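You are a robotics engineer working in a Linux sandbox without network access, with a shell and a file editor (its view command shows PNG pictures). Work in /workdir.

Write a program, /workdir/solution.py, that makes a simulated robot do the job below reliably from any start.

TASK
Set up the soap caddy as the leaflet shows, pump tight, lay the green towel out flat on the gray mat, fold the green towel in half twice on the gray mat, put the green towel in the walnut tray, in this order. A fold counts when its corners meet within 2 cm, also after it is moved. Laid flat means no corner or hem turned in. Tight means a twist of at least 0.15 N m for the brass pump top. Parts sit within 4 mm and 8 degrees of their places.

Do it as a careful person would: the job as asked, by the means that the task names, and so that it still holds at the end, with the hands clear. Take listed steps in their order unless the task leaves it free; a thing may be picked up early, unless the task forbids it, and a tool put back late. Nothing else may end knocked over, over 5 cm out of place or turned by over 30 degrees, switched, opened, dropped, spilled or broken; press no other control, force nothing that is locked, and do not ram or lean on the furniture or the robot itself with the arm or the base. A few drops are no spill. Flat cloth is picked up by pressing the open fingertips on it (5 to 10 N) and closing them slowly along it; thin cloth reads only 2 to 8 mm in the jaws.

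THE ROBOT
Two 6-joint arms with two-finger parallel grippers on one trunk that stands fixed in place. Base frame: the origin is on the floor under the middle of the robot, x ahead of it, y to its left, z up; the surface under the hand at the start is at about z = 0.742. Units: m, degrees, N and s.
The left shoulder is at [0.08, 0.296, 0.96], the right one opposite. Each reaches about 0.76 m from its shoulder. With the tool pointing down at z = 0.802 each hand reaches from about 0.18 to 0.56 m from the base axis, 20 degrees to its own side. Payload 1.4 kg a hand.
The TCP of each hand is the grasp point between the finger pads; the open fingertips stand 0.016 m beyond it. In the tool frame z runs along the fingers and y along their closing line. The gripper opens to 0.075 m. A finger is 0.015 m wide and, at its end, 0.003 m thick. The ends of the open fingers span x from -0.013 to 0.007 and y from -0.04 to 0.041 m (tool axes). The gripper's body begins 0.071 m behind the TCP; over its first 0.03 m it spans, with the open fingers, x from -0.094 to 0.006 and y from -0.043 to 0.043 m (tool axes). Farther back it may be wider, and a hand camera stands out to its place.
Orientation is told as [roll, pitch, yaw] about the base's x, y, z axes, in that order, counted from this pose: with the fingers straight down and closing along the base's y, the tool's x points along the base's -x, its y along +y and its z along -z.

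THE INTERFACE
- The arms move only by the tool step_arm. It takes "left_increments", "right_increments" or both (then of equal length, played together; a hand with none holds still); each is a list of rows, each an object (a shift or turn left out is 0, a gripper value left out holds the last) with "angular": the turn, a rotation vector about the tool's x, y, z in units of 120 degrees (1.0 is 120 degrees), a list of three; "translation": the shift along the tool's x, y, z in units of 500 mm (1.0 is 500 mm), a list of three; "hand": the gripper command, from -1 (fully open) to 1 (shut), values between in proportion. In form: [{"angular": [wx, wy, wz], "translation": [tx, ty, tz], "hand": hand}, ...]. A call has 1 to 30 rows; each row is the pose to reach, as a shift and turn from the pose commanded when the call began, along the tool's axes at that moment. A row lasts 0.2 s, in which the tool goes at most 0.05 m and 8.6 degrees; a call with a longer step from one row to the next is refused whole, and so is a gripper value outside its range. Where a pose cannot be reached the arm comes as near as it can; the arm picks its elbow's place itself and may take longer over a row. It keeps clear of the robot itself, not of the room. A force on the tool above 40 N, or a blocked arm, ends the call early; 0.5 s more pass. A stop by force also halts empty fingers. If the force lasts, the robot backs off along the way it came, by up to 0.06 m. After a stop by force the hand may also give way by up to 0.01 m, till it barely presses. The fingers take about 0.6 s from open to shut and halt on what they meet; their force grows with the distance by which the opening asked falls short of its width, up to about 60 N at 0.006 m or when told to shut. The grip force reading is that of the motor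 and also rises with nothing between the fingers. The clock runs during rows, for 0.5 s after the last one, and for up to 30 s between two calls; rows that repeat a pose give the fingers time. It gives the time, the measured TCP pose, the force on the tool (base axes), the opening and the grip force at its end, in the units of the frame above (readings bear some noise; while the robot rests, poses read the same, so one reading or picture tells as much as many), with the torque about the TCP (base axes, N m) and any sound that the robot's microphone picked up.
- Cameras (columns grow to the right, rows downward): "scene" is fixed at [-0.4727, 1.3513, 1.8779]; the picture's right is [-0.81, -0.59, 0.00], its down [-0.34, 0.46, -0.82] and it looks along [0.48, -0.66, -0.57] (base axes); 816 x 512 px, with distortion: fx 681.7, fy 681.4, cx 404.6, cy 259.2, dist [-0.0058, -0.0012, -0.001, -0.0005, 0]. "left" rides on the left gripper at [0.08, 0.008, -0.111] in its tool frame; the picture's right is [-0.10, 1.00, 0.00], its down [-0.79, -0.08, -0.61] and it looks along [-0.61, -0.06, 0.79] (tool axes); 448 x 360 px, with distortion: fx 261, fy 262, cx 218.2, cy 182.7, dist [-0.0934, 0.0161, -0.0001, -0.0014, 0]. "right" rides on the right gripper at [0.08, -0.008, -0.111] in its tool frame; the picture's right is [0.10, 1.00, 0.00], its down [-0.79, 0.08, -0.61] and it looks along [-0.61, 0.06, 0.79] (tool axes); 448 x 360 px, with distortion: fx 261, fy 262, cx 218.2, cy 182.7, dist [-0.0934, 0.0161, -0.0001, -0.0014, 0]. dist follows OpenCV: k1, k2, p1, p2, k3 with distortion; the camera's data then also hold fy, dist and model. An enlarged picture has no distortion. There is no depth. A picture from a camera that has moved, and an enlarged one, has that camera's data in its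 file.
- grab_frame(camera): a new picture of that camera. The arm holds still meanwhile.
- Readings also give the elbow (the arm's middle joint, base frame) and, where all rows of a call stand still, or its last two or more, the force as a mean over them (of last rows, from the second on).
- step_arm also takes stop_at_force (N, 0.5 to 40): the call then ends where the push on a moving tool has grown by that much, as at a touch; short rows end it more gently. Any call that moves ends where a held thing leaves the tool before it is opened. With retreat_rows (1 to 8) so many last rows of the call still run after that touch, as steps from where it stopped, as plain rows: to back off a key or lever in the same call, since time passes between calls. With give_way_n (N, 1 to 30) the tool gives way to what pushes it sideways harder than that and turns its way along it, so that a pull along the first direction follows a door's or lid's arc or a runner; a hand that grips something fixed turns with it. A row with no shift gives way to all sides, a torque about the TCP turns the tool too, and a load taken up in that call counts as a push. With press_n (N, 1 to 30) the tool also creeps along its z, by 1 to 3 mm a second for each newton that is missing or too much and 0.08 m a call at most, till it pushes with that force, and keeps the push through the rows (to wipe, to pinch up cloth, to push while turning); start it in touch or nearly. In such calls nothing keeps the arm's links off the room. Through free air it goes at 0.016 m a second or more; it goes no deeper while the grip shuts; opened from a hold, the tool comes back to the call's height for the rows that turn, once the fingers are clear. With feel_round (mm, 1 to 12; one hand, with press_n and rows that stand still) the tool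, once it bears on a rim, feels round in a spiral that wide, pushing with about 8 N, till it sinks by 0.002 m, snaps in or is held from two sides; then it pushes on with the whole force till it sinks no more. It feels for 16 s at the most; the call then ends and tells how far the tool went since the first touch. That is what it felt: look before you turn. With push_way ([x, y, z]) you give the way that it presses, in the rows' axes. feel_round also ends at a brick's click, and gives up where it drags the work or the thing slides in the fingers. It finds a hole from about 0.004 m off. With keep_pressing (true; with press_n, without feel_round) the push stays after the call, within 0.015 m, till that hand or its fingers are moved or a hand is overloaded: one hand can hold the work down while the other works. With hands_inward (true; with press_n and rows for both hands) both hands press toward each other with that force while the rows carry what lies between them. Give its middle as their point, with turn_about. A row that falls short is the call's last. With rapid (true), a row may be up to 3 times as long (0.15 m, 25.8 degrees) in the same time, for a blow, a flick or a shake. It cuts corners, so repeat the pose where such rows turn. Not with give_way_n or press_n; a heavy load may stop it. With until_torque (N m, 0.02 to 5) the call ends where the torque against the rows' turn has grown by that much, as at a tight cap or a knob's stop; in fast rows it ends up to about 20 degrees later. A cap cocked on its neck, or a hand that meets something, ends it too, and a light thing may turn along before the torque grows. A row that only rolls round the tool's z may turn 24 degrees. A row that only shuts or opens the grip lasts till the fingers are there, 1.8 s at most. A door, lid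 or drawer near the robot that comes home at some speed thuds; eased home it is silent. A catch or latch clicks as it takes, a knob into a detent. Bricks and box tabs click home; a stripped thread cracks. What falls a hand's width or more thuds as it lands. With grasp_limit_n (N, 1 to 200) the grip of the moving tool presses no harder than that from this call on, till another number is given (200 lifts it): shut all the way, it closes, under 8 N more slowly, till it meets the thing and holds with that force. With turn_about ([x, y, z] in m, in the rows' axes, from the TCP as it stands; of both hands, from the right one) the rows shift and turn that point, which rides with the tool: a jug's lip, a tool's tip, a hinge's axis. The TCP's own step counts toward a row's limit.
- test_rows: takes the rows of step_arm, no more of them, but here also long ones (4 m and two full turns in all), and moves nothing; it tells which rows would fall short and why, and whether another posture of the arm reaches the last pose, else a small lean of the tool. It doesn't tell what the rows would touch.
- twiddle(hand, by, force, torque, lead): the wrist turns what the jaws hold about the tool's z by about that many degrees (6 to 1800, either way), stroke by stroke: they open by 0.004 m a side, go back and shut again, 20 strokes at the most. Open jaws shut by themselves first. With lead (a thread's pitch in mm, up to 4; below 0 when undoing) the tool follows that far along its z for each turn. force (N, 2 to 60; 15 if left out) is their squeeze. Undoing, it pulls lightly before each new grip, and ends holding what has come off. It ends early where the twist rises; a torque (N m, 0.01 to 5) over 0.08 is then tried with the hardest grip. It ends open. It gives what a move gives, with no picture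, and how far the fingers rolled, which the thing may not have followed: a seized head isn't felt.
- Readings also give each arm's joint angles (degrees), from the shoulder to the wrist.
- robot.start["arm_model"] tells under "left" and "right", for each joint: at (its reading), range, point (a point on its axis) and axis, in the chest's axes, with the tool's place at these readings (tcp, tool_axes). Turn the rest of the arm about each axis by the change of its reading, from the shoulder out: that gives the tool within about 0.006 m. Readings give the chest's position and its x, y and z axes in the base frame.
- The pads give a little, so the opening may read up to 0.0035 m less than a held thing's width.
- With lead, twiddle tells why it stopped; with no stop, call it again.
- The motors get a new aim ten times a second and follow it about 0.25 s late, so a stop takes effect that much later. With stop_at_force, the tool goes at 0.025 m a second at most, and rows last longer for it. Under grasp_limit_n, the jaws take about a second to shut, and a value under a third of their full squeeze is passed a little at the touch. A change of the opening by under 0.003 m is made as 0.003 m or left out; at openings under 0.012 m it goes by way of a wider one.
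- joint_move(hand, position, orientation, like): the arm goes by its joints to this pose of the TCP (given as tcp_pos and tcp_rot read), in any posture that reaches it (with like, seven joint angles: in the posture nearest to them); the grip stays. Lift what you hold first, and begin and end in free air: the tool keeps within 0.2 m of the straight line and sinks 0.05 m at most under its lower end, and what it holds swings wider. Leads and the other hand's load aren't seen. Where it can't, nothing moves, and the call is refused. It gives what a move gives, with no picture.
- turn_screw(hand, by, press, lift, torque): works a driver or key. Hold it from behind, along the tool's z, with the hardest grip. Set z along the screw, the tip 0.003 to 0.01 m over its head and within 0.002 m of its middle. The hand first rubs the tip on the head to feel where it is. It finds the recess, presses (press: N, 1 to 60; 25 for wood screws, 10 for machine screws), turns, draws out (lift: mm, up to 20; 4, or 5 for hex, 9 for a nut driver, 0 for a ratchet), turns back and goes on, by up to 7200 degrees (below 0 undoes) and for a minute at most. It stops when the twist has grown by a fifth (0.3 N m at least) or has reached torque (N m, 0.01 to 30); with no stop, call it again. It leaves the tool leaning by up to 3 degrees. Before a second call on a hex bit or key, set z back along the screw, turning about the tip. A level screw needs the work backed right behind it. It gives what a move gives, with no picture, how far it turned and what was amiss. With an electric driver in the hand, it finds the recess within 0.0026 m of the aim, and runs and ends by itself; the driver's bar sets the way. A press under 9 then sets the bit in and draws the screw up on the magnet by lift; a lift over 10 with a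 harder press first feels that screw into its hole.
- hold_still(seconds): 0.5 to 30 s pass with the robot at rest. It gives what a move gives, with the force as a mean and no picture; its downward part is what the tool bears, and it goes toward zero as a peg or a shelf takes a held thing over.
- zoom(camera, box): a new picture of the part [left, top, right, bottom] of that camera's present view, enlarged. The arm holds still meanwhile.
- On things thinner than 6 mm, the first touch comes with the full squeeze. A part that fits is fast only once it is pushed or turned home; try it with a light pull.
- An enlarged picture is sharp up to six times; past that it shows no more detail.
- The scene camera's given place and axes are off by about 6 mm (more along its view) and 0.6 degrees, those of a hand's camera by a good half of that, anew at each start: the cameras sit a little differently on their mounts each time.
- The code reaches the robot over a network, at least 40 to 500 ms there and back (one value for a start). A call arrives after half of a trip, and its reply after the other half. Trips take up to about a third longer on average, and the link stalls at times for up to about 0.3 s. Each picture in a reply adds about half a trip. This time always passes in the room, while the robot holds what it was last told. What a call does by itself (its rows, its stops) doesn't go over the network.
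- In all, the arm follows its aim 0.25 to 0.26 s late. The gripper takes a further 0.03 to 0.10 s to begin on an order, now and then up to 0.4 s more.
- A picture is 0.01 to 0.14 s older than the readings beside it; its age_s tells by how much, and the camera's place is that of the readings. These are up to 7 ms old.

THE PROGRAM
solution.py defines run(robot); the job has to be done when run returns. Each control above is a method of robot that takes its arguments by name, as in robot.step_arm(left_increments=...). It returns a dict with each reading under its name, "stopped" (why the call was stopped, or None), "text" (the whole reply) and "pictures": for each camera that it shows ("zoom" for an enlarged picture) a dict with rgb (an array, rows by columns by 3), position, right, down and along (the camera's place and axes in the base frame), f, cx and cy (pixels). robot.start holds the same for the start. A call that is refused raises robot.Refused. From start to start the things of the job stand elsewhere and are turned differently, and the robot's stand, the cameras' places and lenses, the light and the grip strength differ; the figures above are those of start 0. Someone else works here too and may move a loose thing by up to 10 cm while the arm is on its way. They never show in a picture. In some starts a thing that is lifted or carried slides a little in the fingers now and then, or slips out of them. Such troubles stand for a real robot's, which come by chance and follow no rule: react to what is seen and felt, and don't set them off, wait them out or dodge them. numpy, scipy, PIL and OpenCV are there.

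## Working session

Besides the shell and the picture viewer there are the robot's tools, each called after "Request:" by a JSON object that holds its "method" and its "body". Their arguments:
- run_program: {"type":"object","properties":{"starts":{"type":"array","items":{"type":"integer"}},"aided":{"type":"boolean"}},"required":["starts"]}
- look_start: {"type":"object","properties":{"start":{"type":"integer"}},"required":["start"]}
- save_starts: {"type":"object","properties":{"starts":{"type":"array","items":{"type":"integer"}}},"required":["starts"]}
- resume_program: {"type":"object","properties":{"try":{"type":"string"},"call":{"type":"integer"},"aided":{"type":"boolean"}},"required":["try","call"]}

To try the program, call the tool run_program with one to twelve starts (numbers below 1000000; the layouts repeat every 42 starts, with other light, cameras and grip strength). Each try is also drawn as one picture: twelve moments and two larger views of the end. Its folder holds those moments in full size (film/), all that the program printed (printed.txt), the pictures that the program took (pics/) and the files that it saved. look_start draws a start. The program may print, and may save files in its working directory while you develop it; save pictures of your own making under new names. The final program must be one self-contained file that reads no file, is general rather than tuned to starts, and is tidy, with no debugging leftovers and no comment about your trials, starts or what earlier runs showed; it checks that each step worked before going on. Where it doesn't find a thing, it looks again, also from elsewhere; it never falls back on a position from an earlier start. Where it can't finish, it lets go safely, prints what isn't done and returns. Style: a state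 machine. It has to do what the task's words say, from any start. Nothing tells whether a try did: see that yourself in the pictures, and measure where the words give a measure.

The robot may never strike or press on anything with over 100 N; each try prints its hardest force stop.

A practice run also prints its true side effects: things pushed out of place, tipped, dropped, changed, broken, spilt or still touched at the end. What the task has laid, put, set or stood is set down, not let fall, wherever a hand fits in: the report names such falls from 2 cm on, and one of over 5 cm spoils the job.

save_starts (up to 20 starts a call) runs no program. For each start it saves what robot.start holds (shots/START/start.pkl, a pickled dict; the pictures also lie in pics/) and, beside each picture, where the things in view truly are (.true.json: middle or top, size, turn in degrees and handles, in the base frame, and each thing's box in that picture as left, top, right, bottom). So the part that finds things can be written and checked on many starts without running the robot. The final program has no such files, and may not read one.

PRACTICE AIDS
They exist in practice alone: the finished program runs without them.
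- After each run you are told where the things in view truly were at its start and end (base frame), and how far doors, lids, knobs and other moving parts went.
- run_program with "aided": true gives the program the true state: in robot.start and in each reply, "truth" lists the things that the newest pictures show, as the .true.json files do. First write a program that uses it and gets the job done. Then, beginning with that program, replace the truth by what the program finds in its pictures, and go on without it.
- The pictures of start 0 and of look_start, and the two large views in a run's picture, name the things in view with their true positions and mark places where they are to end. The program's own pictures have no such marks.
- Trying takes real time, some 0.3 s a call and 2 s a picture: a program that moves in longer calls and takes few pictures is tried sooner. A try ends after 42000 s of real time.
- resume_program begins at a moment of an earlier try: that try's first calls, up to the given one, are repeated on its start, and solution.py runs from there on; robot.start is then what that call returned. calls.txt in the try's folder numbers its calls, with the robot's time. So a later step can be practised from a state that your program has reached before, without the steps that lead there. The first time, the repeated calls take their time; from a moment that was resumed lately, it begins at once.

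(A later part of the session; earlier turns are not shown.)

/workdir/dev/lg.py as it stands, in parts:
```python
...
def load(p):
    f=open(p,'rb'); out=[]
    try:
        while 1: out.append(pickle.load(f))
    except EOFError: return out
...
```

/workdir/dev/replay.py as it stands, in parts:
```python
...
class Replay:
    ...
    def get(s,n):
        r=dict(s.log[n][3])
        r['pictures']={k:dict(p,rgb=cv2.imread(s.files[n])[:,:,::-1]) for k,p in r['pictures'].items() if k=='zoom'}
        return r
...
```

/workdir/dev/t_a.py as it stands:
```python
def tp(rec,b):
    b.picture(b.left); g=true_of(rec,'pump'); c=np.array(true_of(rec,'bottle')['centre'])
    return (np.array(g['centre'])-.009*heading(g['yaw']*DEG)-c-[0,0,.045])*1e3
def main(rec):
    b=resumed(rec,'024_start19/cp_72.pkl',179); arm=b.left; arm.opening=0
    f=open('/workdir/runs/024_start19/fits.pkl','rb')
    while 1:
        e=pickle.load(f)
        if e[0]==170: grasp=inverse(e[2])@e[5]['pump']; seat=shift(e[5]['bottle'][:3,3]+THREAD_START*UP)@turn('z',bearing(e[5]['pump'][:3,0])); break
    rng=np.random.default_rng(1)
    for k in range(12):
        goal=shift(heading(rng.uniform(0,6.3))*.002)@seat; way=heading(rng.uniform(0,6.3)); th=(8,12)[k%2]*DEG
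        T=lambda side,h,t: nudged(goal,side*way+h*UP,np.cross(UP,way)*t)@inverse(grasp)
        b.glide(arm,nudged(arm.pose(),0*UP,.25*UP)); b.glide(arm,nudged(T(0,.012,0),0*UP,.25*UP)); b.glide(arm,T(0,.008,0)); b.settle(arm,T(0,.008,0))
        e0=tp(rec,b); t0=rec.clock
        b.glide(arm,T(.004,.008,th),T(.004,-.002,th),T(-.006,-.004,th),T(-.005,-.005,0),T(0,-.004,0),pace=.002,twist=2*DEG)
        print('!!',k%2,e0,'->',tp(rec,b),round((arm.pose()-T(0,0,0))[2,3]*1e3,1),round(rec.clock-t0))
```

```bash
cd /workdir/dev; cat src/30_vision.py
```

```text
# ---------------------------------------------------------------- pictures

WHOLE_VIEW = [0, 0, 448, 360]
OPPONENT = np.array([[3.0, -3.0, 0.0], [0.0, 2.0, -2.0], [1 / 3, 1 / 3, 1 / 3]], np.float32)
HUE = np.array([[1.0, -1.0, 0.0], [0.0, 1.0, -1.0], [1 / 3, 1 / 3, 1 / 3]], np.float32)


def blur(image, sigma):
    return cv2.GaussianBlur(image, (0, 0), sigma)


def sample(image, pixels):
    """The image's values at these pixels (... x 2), interpolated; zero outside of it."""
    flat = np.clip(pixels.reshape(-1, 2), -1e4, 1e4).astype(np.float32)
    padded = np.zeros((len(flat) // 1024 + 1, 1024, 2), np.float32)
    padded.reshape(-1, 2)[:len(flat)] = flat
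    values = cv2.remap(image, padded, None, cv2.INTER_LINEAR)
    return values.reshape((-1,) + image.shape[2:])[:len(flat)].reshape(pixels.shape[:-1] + image.shape[2:])


def disc(radius):
    return cv2.getStructuringElement(cv2.MORPH_ELLIPSE, (2 * radius + 1, 2 * radius + 1))


class View:
    """One picture of a hand's camera, with the best knowledge of where it was taken from."""
    SLACK = np.array([0.003, 0.002, 0.002, 0.003, 0.003, 0.003])

    def __init__(self, picture, arm, usual_wood=None):
        rig = arm.rig
        self.rig, self.opening = rig, arm.width
        self.rgb = blur(np.asarray(picture['rgb'], np.float32), 0.7)
        self.focal, self.middle = picture['f'], np.array([picture['cx'], picture['cy']]) - 0.5
        self.joints = backward(rig.side, stated_camera(picture) @ inverse(rig.stated_mount))
        self.basis = rig.basis(self.joints, arm.play)
        self.slack = arm.slack
        self.update()
        self.free = self.beside_gripper()
        self.hue = np.log(blur(self.rgb, 0.8) + 4) @ HUE.T
        self.wood = self.table_colour(usual_wood)
        self.cache = {}

    def update(self):
        frames = link_frames(self.rig.side, self.joints + self.basis @ self.rig.values[:13] + self.slack)
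        self.pivots, self.axes = joint_axes(frames)
        self.tool, self.stretch = self.rig.tool(frames), self.rig.stretch(frames)
        self.camera = self.tool @ self.rig.mount()
        self.eye = self.camera[:3, 3]

    def coarse(self):
        """The same view in a third of its size."""
        small = copy.copy(self)
        small.rgb, small.hue, small.free = (blur(image, 1.0)[::3, ::3] for image in (self.rgb, self.hue, self.free))
        small.focal, small.middle, small.cache = self.focal / 3, self.middle / 3, {}
        return small

    def local(self, points):
        return (points - self.eye) @ self.camera[:3, :3]

    def project(self, points):
        local = self.local(points)
        return self.middle + self.focal * local[..., :2] / np.maximum(local[..., 2:], 1e-4)

    def rays(self, pixels):
        flat = (np.asarray(pixels, float) - self.middle) / self.focal
        return unit(flat @ self.camera[:3, :2].T + self.camera[:3, 2])

    def on_level(self, pixels, height):
        rays = self.rays(pixels)
        return self.eye + rays * ((height - self.eye[2]) / np.minimum(rays[..., 2:], -1e-6))

    def beside_gripper(self):
        """1 where the picture shows the room, 0 at its border and where it shows the hand itself."""
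        free = np.zeros(self.rgb.shape[:2], np.uint8)
        free[1:-1, 1:-1] = 1
        palm = block((0.1, 0.1 + self.opening / 3, 0.03), 0.001, -0.094) - [0.044, 0, 0]
        fingers = finger_points(self.opening).reshape(2, -1, 3)
        hulls = [palm] + [f[f[:, 0] > -0.05] for f in fingers] + [f[f[:, 2] < -0.027] for f in fingers]
        for points in hulls:
            pixels = np.round(self.project(apply(self.tool, points))).astype(np.int32)
            cv2.fillConvexPoly(free, cv2.convexHull(pixels), 0)
        margin = 0.011 if self.rig.values.any() else 0.04
        return cv2.erode(free, disc(int(self.focal * margin) + 1)).astype(np.float32)

    def blank(self, balls):
        """Leaves out the part of the picture that these balls cover."""
        for centre, radius, depth in zip(balls.centres, balls.radii, self.local(balls.centres)[:, 2]):
            if depth > 0.5 * norm(centre - self.eye):
                size = self.focal * (radius + 0.008) * norm(centre - self.eye) / depth ** 2
                cv2.circle(self.free, np.round(self.project(centre)).astype(int).tolist(), int(size), 0, -1)

    def table_colour(self, usual):
        """Colour of the table's wood in this picture; the usual one where little of it shows."""
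        rows, columns = np.mgrid[0:self.rgb.shape[0]:4, 0:self.rgb.shape[1]:4]
        spots = self.on_level(np.stack([columns, rows], -1), TABLE)
        hue = self.hue[rows, columns]
        wood = (self.free[rows, columns] > 0) & (spots[..., 0] > 0.3) & (spots[..., 0] < 0.85)
        wood &= (np.abs(spots[..., 1]) < 0.7) & (hue[..., 1] > 0.21) & (hue[..., 1] < 0.48)
        wood &= (hue[..., 0] > 0.05) & (hue[..., 0] < 0.26) & (hue[..., 2] > 4.35)
        if wood.sum() > 400:
            return np.median(hue[wood], 0)
        return np.array([0.16, 0.33, 4.9], np.float32) if usual is None else usual

    def likeness(self, colour):
        """From 0 to 1 for each pixel: whether its colour lies within these bounds."""
        key = np.asarray(colour).tobytes()
        if key not in self.cache:
            hue = self.hue - self.wood
            inside = np.minimum(hue - colour[0], colour[1] - hue) / [0.02, 0.04, 0.15]
            self.cache[key] = np.clip(inside.min(-1) + 0.5, 0, 1).astype(np.float32)
        return self.cache[key]

    def edge_field(self):
        """Strength and direction of the picture's edges, as a vector of the doubled angle."""
        if 'edges' not in self.cache:
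            tones = np.log(blur(self.rgb, 1.4) + 15) @ OPPONENT.T
            across, down = cv2.Sobel(tones, cv2.CV_32F, 1, 0), cv2.Sobel(tones, cv2.CV_32F, 0, 1)
            xx, yy, xy = (across ** 2).sum(-1), (down ** 2).sum(-1), (across * down).sum(-1)
            self.cache['edges'] = np.stack([xx - yy, 2 * xy], -1) / (xx + yy + 0.04)[..., None]
        return self.cache['edges']

    def in_sight(self, points, solids):
        seen = np.ones(points.shape[:-1], bool)
        for solid in solids:
            seen &= ~solid.hides(self.eye, points)
        return seen

    def shows(self, points, solids=()):
        return (sample(self.free, self.project(points)) > 0.99) & self.in_sight(points, solids)

    def share_of(self, thing, solids):
        """How much of the thing's outline this view shows."""
        seen = self.shows(self.outline(thing, thing.pose)[0], solids)
        return seen.sum() / (len(seen) + 1)

    def outline(self, thing, pose, spacing=5):
        """Points on the thing's outline and rims: places, outward directions in the picture, pieces.

        Rim points have the piece number -1.
        """
        places, outwards, numbers, hulls = [np.zeros((0, 3))], [np.zeros((0, 2))], [np.zeros(0, int)], []
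        for number, piece in enumerate(thing.pieces):
            world = apply(pose, piece)
            world = world[self.local(world)[:, 2] > 0.01]
            if len(world) < len(piece):
                continue
            pixels = self.project(world)
            ring = cv2.convexHull(pixels.astype(np.float32), returnPoints=False)[:, 0]
            following = np.roll(ring, -1)
            sides = pixels[following] - pixels[ring]
            normals = unit(sides[:, ::-1] * [1, -1])
            run = np.concatenate([[0], np.cumsum(norm(sides))])
            count = int(np.clip(run[-1] / spacing, 6, 90))
            stations = (np.arange(count) + 0.5) * run[-1] / count
            side = np.searchsorted(run, stations) - 1
            part = (stations - run[side]) / np.diff(run)[side]
            near, far = self.local(world[ring[side]])[:, 2], self.local(world[following[side]])[:, 2]
            part = (part * near / (part * near + (1 - part) * far))[:, None]
            places.append(world[ring[side]] * (1 - part) + world[following[side]] * part)
            outwards.append(normals[side])
            numbers.append(np.full(count, number))
            hulls.append((number, normals, (normals * pixels[ring]).sum(-1)))
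        places, outwards, numbers = np.vstack(places), np.vstack(outwards), np.concatenate(numbers)
        keep = np.ones(len(places), bool)
        for number, normals, levels in hulls if len(hulls) > 1 else ():
            keep &= (numbers == number) | ((self.project(places) @ normals.T - levels).max(-1) > 1.5)
        places, outwards, numbers = places[keep], outwards[keep], numbers[keep]
        rim = apply(pose, thing.rims[:, :3])
        if len(rim) and unit(self.eye - rim[0]) @ pose[:3, 2] > 0.25:
            out = thing.rims[:, 3:] @ pose[:3, :3].T * 1e-4
            normals = unit((self.project(rim + np.cross(out, pose[:3, 2])) - self.project(rim))[:, ::-1] * [1, -1])
            normals *= np.sign(((self.project(rim + out) - self.project(rim)) * normals).sum(-1))[:, None]
            places, outwards = np.vstack([places, rim]), np.vstack([outwards, normals])
            numbers = np.concatenate([numbers, np.full(len(rim), -1)])
        return places, outwards, numbers

    def edge_marks(self, thing, reach, solids):
        """Finds the picture's edges within reach (pixels) of the thing's expected ones.

        Gives the thing's own points, the pixels found, their directions, and how many were sought.
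        """
        places, outwards, numbers = self.outline(thing, thing.pose)
        seen = self.shows(places, solids)
        places, outwards, is_rim = places[seen], outwards[seen], numbers[seen] < 0
        pixels = self.project(places)
        steps = np.arange(-reach - 1, reach + 1.01, 0.25)
        track = pixels[:, None] + outwards[:, None] * steps[:, None]
        sideways = outwards[:, None, ::-1] * [1, -1]
        profile = sum(sample(self.rgb, track + sideways * k) for k in (-1.5, 0, 1.5)) / 3
        change = ((profile[:, 8:] - profile[:, :-8]) / (profile.mean(1, keepdims=True) + 15)) @ OPPONENT.T
        strength = np.where(is_rim[:, None], change[..., 2], norm(change))
        peaks = (strength >= np.roll(strength, 1, 1)) & (strength >= np.roll(strength, -1, 1))
        peaks[:, [0, -1]] = False
        weighed = strength * peaks * np.exp(-0.5 * (steps[4:-4] / reach) ** 2)
        found = pixels + outwards * steps[4:-4][weighed.argmax(1)][:, None]
        good = (weighed.max(1) > 0.045) & (sample(self.free, found) > 0.99)
        return apply(inverse(thing.pose), places[good]), found[good], outwards[good], len(places)

    def match(self, thing, pose, offsets, solids):
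        """Sum of the evidence along the outline for each offset of the pose, and the points counted."""
        places, outwards, numbers = self.outline(thing, pose, 6)
        seen = self.in_sight(places, solids)
        outwards, numbers = outwards[seen], numbers[seen]
        pixels = self.project(places[seen] + offsets[:, None])
        free = sample(self.free, pixels) > 0.9
        doubled = np.stack([outwards[:, 0] ** 2 - outwards[:, 1] ** 2, 2 * outwards.prod(-1)], -1)
        edge = (sample(self.edge_field(), pixels) * doubled).sum(-1)
        like = self.likeness(thing.colour)
        step = sample(like, pixels - 2.5 * outwards) - sample(like, pixels + 2.5 * outwards)
        plain = (numbers < 0) | (numbers == 5)
        return (np.where(plain, edge, (edge + step) / 2) * free).sum(-1), free.sum(-1)


def stated_camera(picture):
    pose = shift(picture['position'])
    pose[:3, :3] = Rotation.from_matrix(np.stack([picture[k] for k in ('right', 'down', 'along')], -1)).as_matrix()
    return pose


def others(things, *but):
    """The solids of all things that are known, but for the given ones."""
    return [solid for thing in things if thing not in but for solid in thing.solids()]


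def evidence(views, thing, pose, solids, offsets=np.zeros((1, 3))):
    """How well the pictures bear out the thing at each offset of the pose: about 0 to 1."""
    sums, counts = zip(*(view.match(thing, pose, offsets, solids) for view in views))
    return sum(sums) / (sum(counts) + 15)


def best_pose(views, thing, poses, solids, span, step, plane=np.eye(3)[:2]):
    """The best of these poses, each tried at offsets up to span in a plane, and its evidence."""
    ticks = np.arange(-round(span / step), round(span / step) + 1) * step
    offsets = np.stack(grid(ticks, ticks), -1) @ plane
    scores = np.array([evidence(views, thing, pose, solids, offsets) for pose in poses])
    which, where = np.unravel_index(scores.argmax(), scores.shape)
    return shift(offsets[where]) @ poses[which], scores.max()


def ranked(tries):
    return sorted(tries, key=lambda pair: -pair[1])


class Chart:
    """A grid on a level plane, onto which pictures are laid."""

    def __init__(self, low, high, height, cell):
        self.low, self.height, self.cell = np.array(low, float), height, cell
        x, y = np.meshgrid(np.arange(low[0], high[0], cell), np.arange(low[1], high[1], cell))
        self.points = np.stack([x, y, np.full(x.shape, height)], -1)

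    def place(self, cells):
        cells = np.asarray(cells, float)
        return np.concatenate([self.low + cells * self.cell, np.full(cells.shape[:-1] + (1,), self.height)], -1)

    def cells(self, places):
        return (places[..., :2] - self.low) / self.cell

    def votes(self, views, colour, solids=()):
        """For each cell, how many pictures show the colour there, and how many show the cell at all."""
        total, count = np.zeros((2,) + self.points.shape[:2], np.float32)
        for view in views:
            seen = view.shows(self.points, solids)
            total += sample(view.likeness(colour), view.project(self.points)) * seen
            count += seen
        return total, count

    def patches(self, views, colour, width, number, solids=()):
        """The likeliest middles of a patch of this colour and width."""
        total, count = self.votes(views, colour, solids)
        share = total / (count + 0.5)
        score = blur(share, 0.3 * width / self.cell) - 0.7 * blur(share, 0.8 * width / self.cell)
        found = []
        for _ in range(number):
            _, top, _, cell = cv2.minMaxLoc(score)
            if top > 0.03:
                found.append(self.place(cell))
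            cv2.circle(score, cell, int(0.8 * width / self.cell), -1.0, -1)
        return found


# ---------------------------------------------------------------- fitting

def firmness(spread, axes=np.eye(3)):
    """Inverse covariance of a pose from its spread along and about these axes."""
    frame = np.kron(np.eye(2), axes)
    return frame @ np.diag(1 / np.square(spread)) @ frame.T


UNSURE = firmness([0.1, 0.1, 0.0001, 0.001, 0.001, 0.5])
ON_TABLE = firmness([0.02, 0.02, 0.0001, 0.001, 0.001, 0.3])
ROLLING = firmness([0.01, 0.01, 0.0005, 0.05, 0.05, 0.1])
ANY_WAY = firmness([0.01, 0.01, 0.01, 0.2, 0.2, 0.1])
FINGER_APEX = np.array([0.0055, 0.0018, 0.0155])


def usual_freedom(thing):
    """How firmly a thing at rest keeps its pose in a fit."""
    if thing.name == 'candle' and abs(thing.pose[2, 2]) > 0.9:
        return firmness([0.02, 0.02, 0.0001, 0.001, 0.001, 0.001])
    return ROLLING if thing.name == 'pump' else ON_TABLE


def fingertip_marks(views):
    """Where one hand's open fingertips show in whole views, as (tool point, pixel) pairs."""
    first = views[0]
    steady = np.percentile([view.rgb.mean(-1) for view in views], 75, axis=0).astype(np.float32)
    marks = []
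    for way in (-1, 1):
        tip = (FINGER_APEX + [0, first.opening / 2, 0]) * [1, way, 1]
        window = first.project(apply(first.tool, tip)) + np.stack(np.meshgrid(*[np.arange(-16, 16, 0.125)] * 2), -1)
        patch = sample(steady, window)
        dark = patch < (np.median(patch[:40]) + np.percentile(patch[-40:], 12)) / 2
        _, labels, stats, _ = cv2.connectedComponentsWithStats(dark.astype(np.uint8))
        if len(stats) > 1:
            finger = labels == 1 + stats[1:, cv2.CC_STAT_AREA].argmax()
            row = finger.any(1).argmax()
            if row > 8:
                marks.append((tip, window[row, int(np.nonzero(finger[row:row + 16])[1].mean())]))
    return marks


class Fit:
    """Least squares that brings the things' edges onto those in the pictures.

    It varies the poses of the loose things (a dict of their firmness), each picture's own small
    joint errors unless the cameras count as known, and the calibration of the given rigs.
    """

    def __init__(self, views, loose, fixed, scenery, rigs=(), known_cameras=False):
        self.views, self.loose, self.scenery = views, loose, scenery
        self.things = list(loose) + list(fixed)
        self.rigs, self.slack_views = list(rigs), [] if known_cameras else views
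        self.first_pose = {thing: thing.pose for thing in loose}
        self.columns, self.size = {}, 0
        for owner in [*self.rigs, *self.slack_views, *loose]:
            count = len(Rig.SPREAD) if owner in self.rigs else 6
            self.columns[owner] = np.arange(self.size, self.size + count)
            self.size += count
        self.tips = []
        for rig in self.rigs:
            whole = [view for view in views if view.rig is rig and view.focal < 300]
            self.tips += [(whole[0], *mark) for mark in fingertip_marks(whole)]

    def run(self, reaches=(5, 3, 2)):
        for reach in reaches:
            marks = [(view, thing, *view.edge_marks(thing, reach, others(self.scenery, thing))[:3])
                     for view in self.views for thing in self.things]
            self.solve([mark for mark in marks if len(mark[2]) > 5], max(0.6, reach / 4))

    def solve(self, marks, tolerance, rounds=3):
        for _ in range(rounds):
            self.matrix, self.slope = np.zeros((self.size, self.size)), np.zeros(self.size)
            self.add_priors()
            for view, thing, points, pixels, outwards in marks:
                self.add_marks(view, thing, apply(thing.pose, points), pixels, outwards, tolerance)
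            for view, tip, pixel in self.tips:
                self.add_marks(view, None, apply(view.tool, [tip, tip]), np.array([pixel, pixel]), np.eye(2), 20)
            self.take_step(-np.linalg.solve(self.matrix, self.slope))

    def add(self, columns, matrix, slope):
        self.matrix[np.ix_(columns, columns)] += matrix
        self.slope[columns] += slope

    def add_priors(self):
        for rig in self.rigs:
            self.add(self.columns[rig], rig.firmness(), rig.firmness() @ rig.values)
        for view in self.slack_views:
            self.add(self.columns[view], np.diag(View.SLACK ** -2), view.slack / View.SLACK ** 2)
        for thing, firm in self.loose.items():
            self.add(self.columns[thing], firm, firm @ np.concatenate(between(self.first_pose[thing], thing.pose)))

    def add_marks(self, view, thing, places, pixels, outwards, tolerance):
        """Adds edge marks of a thing or, without one, marks of the hand's own fingers."""
        local = view.local(places)
        miss = ((view.project(places) - pixels) * outwards).sum(-1)
        pull = np.hstack([outwards, -(outwards * local[:, :2]).sum(-1, keepdims=True) / local[:, 2:]])
        pull *= view.focal / local[:, 2:]
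        world_pull = pull @ view.camera[:3, :3].T
        by_joint = -np.einsum('njk,nk->nj', np.cross(view.axes, places[:, None] - view.pivots), world_pull)
        by_joint *= thing is not None
        by_length = -world_pull @ view.stretch * (thing is not None)
        by_rig = np.hstack([by_joint @ view.basis, -pull, -np.cross(local, pull), by_length])
        blocks = {view: by_joint, view.rig: by_rig}
        if thing in self.loose:
            blocks[thing] = np.hstack([world_pull, np.cross(places - thing.pose[:3, 3], world_pull)])
        owners = [owner for owner in blocks if owner in self.columns]
        if owners:
            jacobian = np.hstack([blocks[owner] for owner in owners])
            weight = (1 if thing else 6) / (1 + (miss / tolerance) ** 2)
            self.add(np.concatenate([self.columns[owner] for owner in owners]),
                     jacobian.T * weight @ jacobian, jacobian.T * weight @ miss)

    def take_step(self, step):
        for rig in self.rigs:
            rig.values = rig.values + step[self.columns[rig]]
        for view in self.slack_views:
            view.slack = view.slack + step[self.columns[view]]
            view.update()
        for thing in self.loose:
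            thing.pose = nudged(thing.pose, *step[self.columns[thing]].reshape(2, 3))


def scan(views, thing, middles, yaws, solids):
    """The best pose of a large thing that stands within 0.08 of any of the middles, and its evidence."""
    rough = [view.coarse() for view in views]
    poses = raised(turn('z', yaws), TABLE)
    tries = [best_pose(rough, thing, shift(middle * [1, 1, 0]) @ poses, solids, 0.08, 0.01) for middle in middles]
    finer = turn('z', np.arange(-2, 3) * 2 * DEG)
    tries = [best_pose(views, thing, pose @ finer, solids, 0.009, 0.003) for pose, _ in ranked(tries)[:3]]
    return ranked(tries + [(None, 0.0)])[0]


def calibrate(rig, views, anchors, loose):
    """First calibration of an arm, from the things that show in its still unsure pictures.

    The anchors are sought in each picture by itself; those among them that are loose may move too.
    """
    marks = []
    for view, thing in itertools.product(views, anchors):
        yaws = bearing(thing.pose[:3, 0]) + np.arange(-12, 13, 6) * DEG
        pose, score = scan([view], thing, [thing.centre()], yaws, ROBOT_BODY)
        if score > 0.35:
            places, outwards, _ = view.outline(thing, pose, 20)
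            seen = view.shows(places)
            marks.append((view, thing, apply(inverse(pose), places[seen]), view.project(places[seen]), outwards[seen]))
    if len(marks) < 4:
        raise Setback(f'the {rig.side} camera found too little to calibrate on')
    fit = Fit(views, {thing: UNSURE for thing in loose}, [t for t in anchors if t not in loose], anchors, [rig])
    for tolerance in (20, 5, 2):
        fit.solve(marks, tolerance)
    for view in views:
        view.free = view.beside_gripper()
    fit.run((6, 4, 2))


def attitudes(thing, tumbled):
    """The ways in which a thing may rest, each with the turns about the upright that tell it apart."""
    flat, quarter = np.eye(4), np.pi / 2
    if thing.name == 'pump':
        return [(turn('y', 101 * DEG) @ turn('z', roll * DEG), np.arange(0, 360, 12)) for roll in (79, 281)]
    half_turn = np.arange(0, 180, 9)
    usual = {'bottle': half_turn[:10], 'stand': half_turn[:10], 'candle': [0],
             'caddy': np.arange(0, 360, 6)}.get(thing.name, half_turn)
    fallen = {'bottle': [turn('y', quarter)], 'candle': [turn('y', quarter)],
              'soap': [turn('y', quarter)], 'dish': [turn('y', quarter), turn('y', np.pi)]}
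    return [(flat, usual)] + [(attitude, half_turn) for attitude in fallen.get(thing.name, []) if tumbled]


def seek(views, thing, scenery, area, floor=TABLE, tumbled=False):
    """Looks for a thing that rests on a floor between two corners; gives its pose and the evidence."""
    solids = others(scenery, thing)
    size = np.ptp(thing.points, axis=0)
    heights = {'pump': [0.015], 'bottle': [0.07] + [0.04] * tumbled}.get(thing.name, [0.9 * size[2]])
    width = 0.03 if thing.name == 'pump' else size[:2].mean()
    spots = [spot for height in heights
             for spot in Chart(*area, floor + height, 0.004).patches(views, thing.colour, width, 3, solids)]
    best, model = (None, 0.0), copy.copy(thing)
    for spot in spots:
        near = sorted((v for v in views if v.shows(spot[None], solids)[0]), key=lambda v: norm(v.eye - spot) / v.focal)
        for attitude, yaws in attitudes(thing, tumbled) if near else ():
            rest = thing.resting(attitude, floor)
            if thing.name == 'pump':
                rest = shift(-apply(rest, UP * 0.015) * [1, 1, 0]) @ rest
            poses = shift(spot * [1, 1, 0]) @ turn('z', np.array(yaws) * DEG) @ rest
            model.pose, score = best_pose(near[:4], thing, poses, solids, max(0.015, width / 6), 0.003)
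            if score > max(0.15, 0.7 * best[1]):
                fit = Fit(near, {model: ON_TABLE}, (), [t for t in scenery if t is not thing], known_cameras=True)
                fit.run((8, 4, 2) if width > 0.1 else (4, 2))
                best = ranked([best, (model.pose, evidence(near, thing, model.pose, solids)[0])])[0]
        if best[1] > 0.6:
            break
    return best
```

```bash
cd /workdir; python - <<'E'
import json,glob
f=sorted(glob.glob('shots/0/pics/*scene*.true.json'))[0]
d=json.load(open(f))
for t in (d if isinstance(d,list) else d.get('things',d)):
    if 'towel' in str(t)[:60] or 'tray' in str(t)[:60] or 'mat' in str(t)[:40]: print(t)
E
cat runs/030_start0/out.txt | head -60; cat dev/zs.py dev/mont.py dev/ed.py dev/o5.py
```

```text
{'name': 'green towel', 'centre': [0.533, -0.331, 0.759], 'corners': [[0.599, -0.24, 0.743], [0.469, -0.242, 0.772], [0.478, -0.446, 0.755], [0.602, -0.425, 0.754]], 'top_z': 0.796, 'own_corners': [[0.515, -0.233, 0.743], [0.481, -0.344, 0.743], [0.479, -0.415, 0.763], [0.588, -0.232, 0.743]], 'lies_open': 0.34, 'box': [421, 194, 461, 231]}
{'name': 'gray mat', 'top': [0.355, 0.005, 0.742], 'size': [0.41, 0.31], 'yaw': -90.0}
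{'name': 'walnut tray', 'top': [0.293, -0.38, 0.746], 'size': [0.218, 0.168], 'yaw': -101.0}
{'name': 'walnut tray', 'centre': [0.293, -0.38, 0.751], 'size': [0.23, 0.18, 0.022], 'yaw': -101.0, 'tilt': 0, 'foot_top_z': [0.74, 0.762], 'box': [493, 203, 562, 253]}
pinch right [ 424.1 -168.1  742. ] 0.5 87 0
   [93] stopped in row 10 (right hand): the held thing left the tool; the commanded pose is now the measured one
 pinched 0.0124 [-1.4  0.3 -0.2]
!! 94 pinched [[362,163,745],[330,-120,745],[422,-170,749],[353,126,745]] 0.51 0.771
!! 96  [[355,219,752],[349,107,940],[316,165,1117],[294,197,862]] 0.12 1.155
!! 98  [[365,196,749],[326,-76,745],[324,-198,765],[286,34,746]] 0.41 0.785
!! len 0.3889942284995737
pinch left [361.  174.2 742. ] 0.6 -96 0
 pinched 0.0056 [ 2.8 -0.9  2.9]
!! 104 pinched [[368,198,755],[326,-76,745],[324,-198,765],[286,34,747]] 0.38 0.785
== diag call 104 t=185 cpu=2
!! 106  [[480,182,935],[523,-80,743],[489,-158,946],[527,64,747]] 0.25 0.969
!! 112  [[248,187,751],[491,-58,751],[264,-159,759],[459,78,745]] 0.47 0.787
== tri call 112 t=197 cpu=3

# zs.py cols scale run:first-last ... -> a.png, zoom pictures by call number
from replay import *
ims=[]
for a in sys.argv[3:]:
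    run,rg=a.split(':'); r=Replay(run); lo,hi=map(int,rg.split('-'))
    for n,f in r.files.items():
        if lo<=n<=hi:
            im=cv2.imread(f); im=cv2.resize(im,(round(im.shape[1]*360/im.shape[0]),360),interpolation=cv2.INTER_AREA); cv2.putText(im,str(n),(3,22),0,.8,(0,255,255),2); ims.append(im)
sheet(ims,int(sys.argv[1]),scale=float(sys.argv[2]))
import sys, cv2, numpy as np
# usage: mont.py out cols scale files...
out,cols,scale=sys.argv[1],int(sys.argv[2]),float(sys.argv[3])
ims=[cv2.imread(f) for f in sys.argv[4:]]
ims=[cv2.resize(i,None,fx=scale,fy=scale,interpolation=cv2.INTER_AREA if scale<1 else cv2.INTER_CUBIC) for i in ims]
h=max(i.shape[0] for i in ims); w=max(i.shape[1] for i in ims)
rows=(len(ims)+cols-1)//cols
M=np.zeros((rows*h,cols*w,3),np.uint8)
for k,i in enumerate(ims):
    i=i.copy(); cv2.putText(i,sys.argv[4+k].split('/')[-1][:-4],(3,13),0,0.45,(0,255,255),1)
    M[k//cols*h:k//cols*h+i.shape[0],k%cols*w:k%cols*w+i.shape[1]]=i
cv2.imwrite(out,M)
def ed(f,*pairs):
    p='/workdir/dev/src/'+f if not f.startswith('/') else f; s=open(p).read()
    for a,b in zip(pairs[::2],pairs[1::2]):
        assert s.count(a)==1,(s.count(a),a)
        s=s.replace(a,b)
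    open(p,'w').write(s)
def cut(f,a,b,new):
    """replace from the start of a up to (not including) b"""
    p='/workdir/dev/src/'+f; s=open(p).read(); assert s.count(a)==1,(s.count(a),a)
    i=s.index(a); j=s.index(b,i+len(a)) if b else len(s)
    open(p,'w').write(s[:i]+new+s[j:])
import sys,pickle,glob
exec(open('sol.py').read()+open('rec.py').read())
class R: start=pickle.load(open('/workdir/shots/0/start.pkl','rb'))
def world(run,cp=None):
    fs=sorted(glob.glob(f'/workdir/runs/{run}/cp_*.pkl'),key=lambda s:int(s.split('_')[-1][:-4]))
    b=Body(R); restore(b,pickle.load(open(fs[-1] if cp is None else f'/workdir/runs/{run}/cp_{cp}.pkl','rb'))); return b
```

```bash
cd /workdir/dev; export OMP_NUM_THREADS=1; ls ../runs/030_start0/pics | grep png | tr '\n' ' '; python zs.py 3 1.0 030_start0:104-112; cat replay.py
```

```text
103_zoom.png 107_zoom.png 109_zoom.png 115_zoom.png 118_zoom.png 120_zoom.png 122_zoom.png 128_zoom.png 130_zoom.png 136_zoom.png 137_zoom.png import sys,pickle,glob,os
sys.path.insert(0,'/workdir/dev')
for _f in ('/workdir/dev/sol.py','/workdir/dev/rec.py'): exec(compile(open(_f).read(),_f,'exec'))
def rundir(r): return sorted(glob.glob(f'/workdir/runs/*{r}'))[-1]
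def read_log(run):
    out=[]; f=open(rundir(run)+'/log.pkl','rb')
    while True:
        try: out.append(pickle.load(f))
        except EOFError: return out
class End(BaseException): pass
class Replay:
    offline=True
    class Refused(Exception): pass
    def __init__(s,run,at=None):
        s.dir=rundir(run); L=read_log(run); s.log={e[0]:e for e in L}; s.start=L[0][3]; s.n=L[0][0] if at is None else at; s.views={}
        F=sorted(glob.glob(s.dir+'/pics/*zoom.png'),key=lambda f:int(os.path.basename(f).split('_')[0])); Z=[e[0] for e in L if e[1]=='zoom']
        s.files=dict(zip(Z,F[len(F)-len(Z):]))
    def get(s,n):
        r=dict(s.log[n][3])
        r['pictures']={k:dict(p,rgb=cv2.imread(s.files[n])[:,:,::-1]) for k,p in r['pictures'].items() if k=='zoom'}
        return r
    def __getattr__(s,name):
        if name.startswith('__'): raise AttributeError(name)
        def call(**kw):
            s.n+=1
            if s.n not in s.log: raise End()
            if name=='zoom':
                while s.log[s.n][1]!='zoom':
                    s.n+=1
                    if s.n not in s.log: raise End()
            elif s.log[s.n][1]=='zoom':
                s.n-=1; return s.get(max(k for k in s.log if k<=s.n and s.log[k][1]!='zoom'))
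            return s.get(s.n)
        return call
def draw(view,things=(),k=1,text=None):
    im=cv2.resize(np.clip(view.rgb[:,:,::-1]*(.7+.3*view.free[...,None]),0,255).astype(np.uint8),None,fx=k,fy=k,interpolation=cv2.INTER_CUBIC)
    for t in things:
        if t.pose is None: continue
        P,_,_=view.outline(t,t.pose); P=P[view.shows(P,others(things,t))]
        for u in view.project(P): cv2.circle(im,tuple(np.round((u+.5)*k-.5).astype(int).tolist()),1,(0,255,0),-1)
    cv2.putText(im,str(text or getattr(view,'n','')),(3,14),0,.5,(0,255,255),1)
    return im
def sheet(ims,cols,out='/workdir/dev/a.png',scale=1):
    h=max(i.shape[0] for i in ims); w=max(i.shape[1] for i in ims); M=np.zeros((-(-len(ims)//cols)*h,cols*w,3),np.uint8)
    for k,i in enumerate(ims): M[k//cols*h:k//cols*h+i.shape[0],k%cols*w:k%cols*w+i.shape[1]]=i
    cv2.imwrite(out,cv2.resize(M,None,fx=scale,fy=scale,interpolation=cv2.INTER_AREA))
```

View /workdir/dev/a.png

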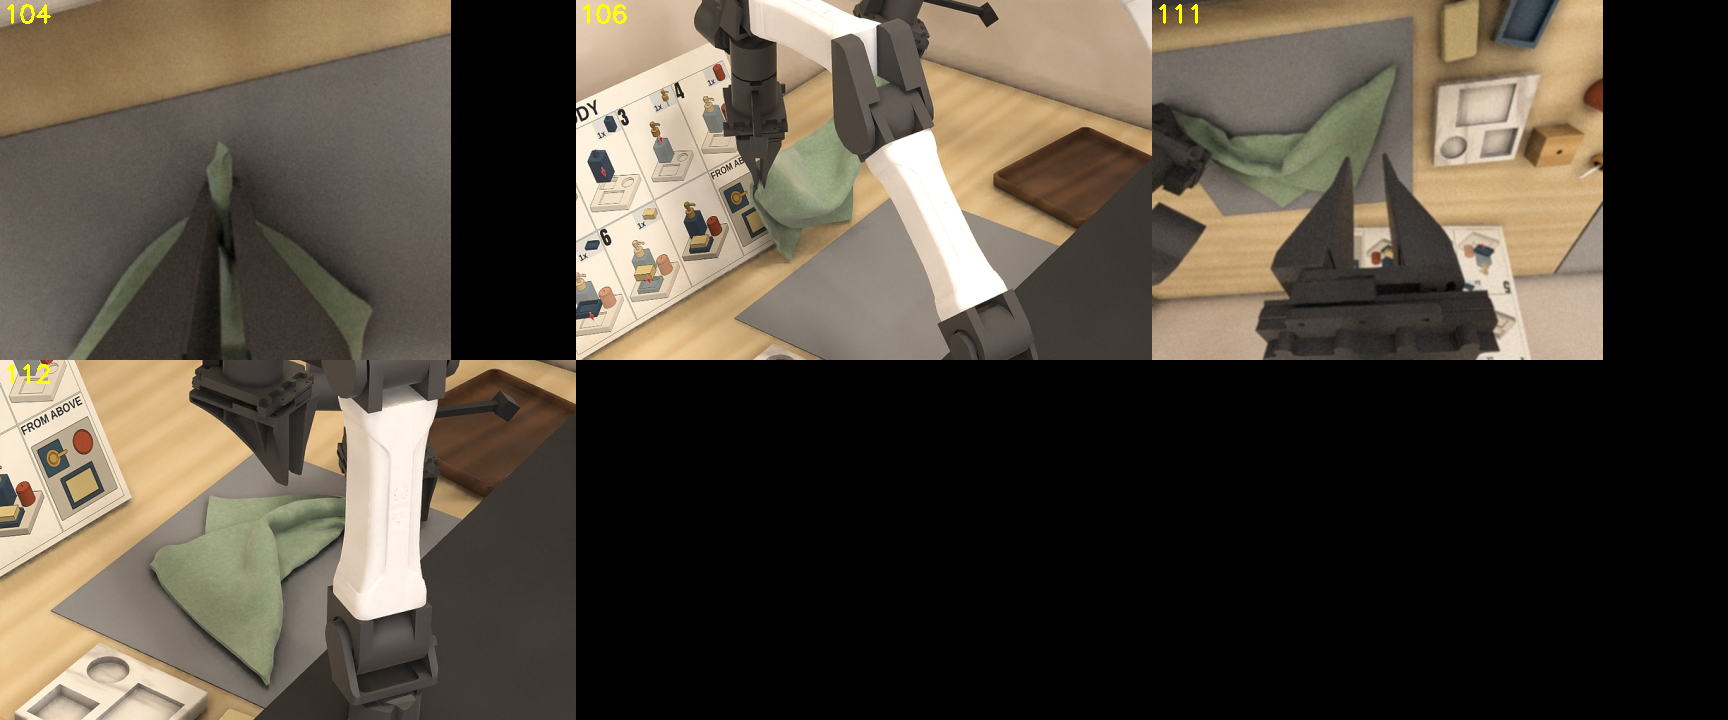

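```bash
cd /workdir/dev; sed -n '/^def main/,$p' t_a.py; cat ../runs/029_start0/out.txt; python - <<'E'
import json,glob,numpy as np
for s in range(40):
    f=sorted(glob.glob(f'../shots/{s}/pics/*scene*.true.json'))[0]
    d=json.load(open(f)); d=d if isinstance(d,list) else d.get('things',d)
    g=lambda n:next((t for t in d if n in t['name']),None)
    m,t,y=g('mat'),g('towel'),g('tray')
    print(s,m and (m['top'][:2],m['size'],m['yaw']),t and (t['centre'][:2],t['top_z'],t['lies_open']),y and (y.get('top',y.get('centre'))[:2],y['size'],y['yaw']))
E
```

```text
def main(rec):
    b=resumed(rec,'024_start19/cp_72.pkl',179); arm=b.left; arm.opening=0
    f=open('/workdir/runs/024_start19/fits.pkl','rb')
    while 1:
        e=pickle.load(f)
        if e[0]==170: grasp=inverse(e[2])@e[5]['pump']; seat=shift(e[5]['bottle'][:3,3]+THREAD_START*UP)@turn('z',bearing(e[5]['pump'][:3,0])); break
    rng=np.random.default_rng(1)
    for k in range(12):
        goal=shift(heading(rng.uniform(0,6.3))*.002)@seat; way=heading(rng.uniform(0,6.3)); th=(8,12)[k%2]*DEG
        T=lambda side,h,t: nudged(goal,side*way+h*UP,np.cross(UP,way)*t)@inverse(grasp)
        b.glide(arm,nudged(arm.pose(),0*UP,.25*UP)); b.glide(arm,nudged(T(0,.012,0),0*UP,.25*UP)); b.glide(arm,T(0,.008,0)); b.settle(arm,T(0,.008,0))
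        e0=tp(rec,b); t0=rec.clock
        b.glide(arm,T(.004,.008,th),T(.004,-.002,th),T(-.006,-.004,th),T(-.005,-.005,0),T(0,-.004,0),pace=.002,twist=2*DEG)
        print('!!',k%2,e0,'->',tp(rec,b),round((arm.pose()-T(0,0,0))[2,3]*1e3,1),round(rec.clock-t0))
!! 69  [[515, -233, 743], [481, -344, 743], [479, -415, 763], [588, -232, 743]] 0.34 0.796
!! pose 0.0 10 0
!! pinched 0.0053 [ 0.6 -5.2 12.4] [-3.1, -0.7, 8.9]
!! 74  [[504, -215, 785], [483, -344, 743], [477, -455, 775], [614, -219, 744]] 0.38 0.83
!! 78  [[436, -108, 1098], [393, -153, 806], [458, -196, 772], [513, -91, 1029]] 0.11 1.162
== hang call 78 t=130 cpu=1
!! 80  [[362, 162, 745], [329, -120, 745], [412, -174, 755], [353, 126, 745]] 0.49 0.78
== laid call 84 t=140 cpu=1

0 ([0.355, 0.005], [0.41, 0.31], -90.0) ([0.533, -0.331], 0.796, 0.34) ([0.293, -0.38], [0.218, 0.168], -101.0)
1 ([0.355, 0.055], [0.41, 0.31], -90.0) ([0.541, -0.3], 0.797, 0.33) ([0.27, -0.325], [0.23, 0.18, 0.022], -97.0)
2 ([0.405, 0.055], [0.41, 0.31], -90.0) ([0.565, -0.304], 0.8, 0.36) ([0.352, -0.334], [0.218, 0.168], -107.0)
3 ([0.355, 0.105], [0.41, 0.31], -90.0) ([0.538, -0.296], 0.8, 0.38) ([0.301, -0.278], [0.218, 0.168], -105.0)
4 ([0.405, 0.105], [0.41, 0.31], -90.0) ([0.556, -0.275], 0.804, 0.34) ([0.311, -0.254], [0.218, 0.168], -87.0)
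5 ([0.505, 0.005], [0.41, 0.31], -90.0) ([0.707, -0.348], 0.798, 0.32) ([0.417, -0.347], [0.218, 0.168], -83.0)
6 ([0.455, -0.045], [0.41, 0.31], -90.0) ([0.676, -0.356], 0.794, 0.34) ([0.397, -0.414], [0.218, 0.168], -88.0)
7 ([0.405, 0.055], [0.41, 0.31], -90.0) ([0.551, -0.354], 0.797, 0.38) ([0.375, -0.311], [0.218, 0.168], -90.0)
8 ([0.355, 0.005], [0.41, 0.31], -90.0) ([0.505, -0.375], 0.799, 0.31) ([0.29, -0.381], [0.218, 0.168], -78.0)
9 ([0.355, 0.055], [0.41, 0.31], -90.0) ([0.539, -0.334], 0.796, 0.34) ([0.296, -0.329], [0.218, 0.168], -89.0)
10 ([0.355, 0.105], [0.41, 0.31], -90.0) ([0.573, -0.275], 0.797, 0.39) ([0.287, -0.288], [0.218, 0.168], -101.0)
11 ([0.455, 0.105], [0.41, 0.31], -90.0) ([0.613, -0.298], 0.794, 0.34) ([0.376, -0.259], [0.218, 0.168], -88.0)
12 ([0.405, 0.005], [0.41, 0.31], -90.0) ([0.565, -0.361], 0.795, 0.33) ([0.321, -0.353], [0.218, 0.168], -96.0)
13 ([0.355, 0.005], [0.41, 0.31], -90.0) ([0.498, -0.399], 0.803, 0.38) ([0.279, -0.35], [0.218, 0.168], -87.0)
14 ([0.505, 0.005], [0.41, 0.31], -90.0) ([0.664, -0.381], 0.798, 0.37) ([0.457, -0.381], [0.218, 0.168], -82.0)
15 ([0.505, 0.005], [0.41, 0.31], -90.0) ([0.644, -0.403], 0.803, 0.35) ([0.433, -0.364], [0.218, 0.168], -105.0)
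16 ([0.355, 0.005], [0.41, 0.31], -90.0) ([0.526, -0.365], 0.798, 0.33) ([0.312, -0.375], [0.218, 0.168], -92.0)
17 ([0.355, 0.105], [0.41, 0.31], -90.0) ([0.57, -0.236], 0.796, 0.34) ([0.268, -0.268], [0.218, 0.168], -96.0)
18 ([0.405, -0.095], [0.41, 0.31], -90.0) ([0.57, -0.463], 0.798, 0.32) ([0.319, -0.463], [0.218, 0.168], -85.0)
19 ([0.355, 0.155], [0.41, 0.31], -90.0) ([0.53, -0.187], 0.807, 0.33) ([0.294, -0.233], [0.218, 0.168], -74.0)
20 ([0.405, 0.005], [0.41, 0.31], -90.0) ([0.576, -0.351], 0.798, 0.32) ([0.31, -0.381], [0.218, 0.168], -90.0)
21 ([0.505, 0.005], [0.41, 0.31], -90.0) ([0.63, -0.358], 0.799, 0.34) ([0.421, -0.377], [0.218, 0.168], -98.0)
22 ([0.455, -0.045], [0.41, 0.31], -90.0) ([0.604, -0.465], 0.8, 0.38) ([0.384, -0.411], [0.218, 0.168], -80.0)
23 ([0.405, 0.005], [0.41, 0.31], -90.0) ([0.607, -0.347], 0.802, 0.38) ([0.352, -0.376], [0.218, 0.168], -98.0)
24 ([0.455, -0.045], [0.41, 0.31], -90.0) ([0.641, -0.392], 0.798, 0.32) ([0.384, -0.403], [0.218, 0.168], -77.0)
25 ([0.405, 0.105], [0.41, 0.31], -90.0) ([0.55, -0.257], 0.801, 0.35) ([0.339, -0.244], [0.218, 0.168], -85.0)
26 ([0.405, 0.005], [0.41, 0.31], -90.0) ([0.544, -0.396], 0.8, 0.34) ([0.335, -0.382], [0.218, 0.168], -84.0)
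27 ([0.355, 0.105], [0.41, 0.31], -90.0) ([0.493, -0.287], 0.795, 0.36) ([0.289, -0.278], [0.218, 0.168], -87.0)
28 ([0.405, 0.005], [0.41, 0.31], -90.0) ([0.62, -0.334], 0.806, 0.33) ([0.35, -0.355], [0.218, 0.168], -102.0)
29 ([0.355, 0.105], [0.41, 0.31], -90.0) ([0.526, -0.265], 0.8, 0.36) ([0.298, -0.268], [0.218, 0.168], -75.0)
30 ([0.455, 0.155], [0.41, 0.31], -90.0) ([0.595, -0.207], 0.798, 0.41) ([0.424, -0.212], [0.218, 0.168], -92.0)
31 ([0.505, 0.005], [0.41, 0.31], -90.0) ([0.678, -0.343], 0.795, 0.35) ([0.414, -0.346], [0.218, 0.168], -87.0)
32 ([0.455, 0.055], [0.41, 0.31], -90.0) ([0.622, -0.305], 0.798, 0.32) ([0.385, -0.319], [0.218, 0.168], -75.0)
33 ([0.505, 0.005], [0.41, 0.31], -90.0) ([0.638, -0.41], 0.804, 0.37) ([0.446, -0.383], [0.218, 0.168], -71.0)
34 ([0.405, 0.005], [0.41, 0.31], -90.0) ([0.576, -0.346], 0.801, 0.35) ([0.349, -0.35], [0.218, 0.168], -81.0)
35 ([0.455, -0.045], [0.41, 0.31], -90.0) ([0.635, -0.404], 0.8, 0.33) ([0.416, -0.408], [0.218, 0.168], -86.0)
36 ([0.455, 0.055], [0.41, 0.31], -90.0) ([0.613, -0.348], 0.799, 0.34) ([0.379, -0.308], [0.218, 0.168], -85.0)
37 ([0.355, -0.045], [0.41, 0.31], -90.0) ([0.54, -0.435], 0.801, 0.33) ([0.263, -0.415], [0.218, 0.168], -86.0)
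38 ([0.505, 0.005], [0.41, 0.31], -90.0) ([0.711, -0.374], 0.796, 0.34) ([0.463, -0.346], [0.218, 0.168], -85.0)
39 ([0.355, 0.155], [0.41, 0.31], -90.0) ([0.548, -0.214], 0.796, 0.34) ([0.32, -0.202], [0.218, 0.168], -85.0)
```

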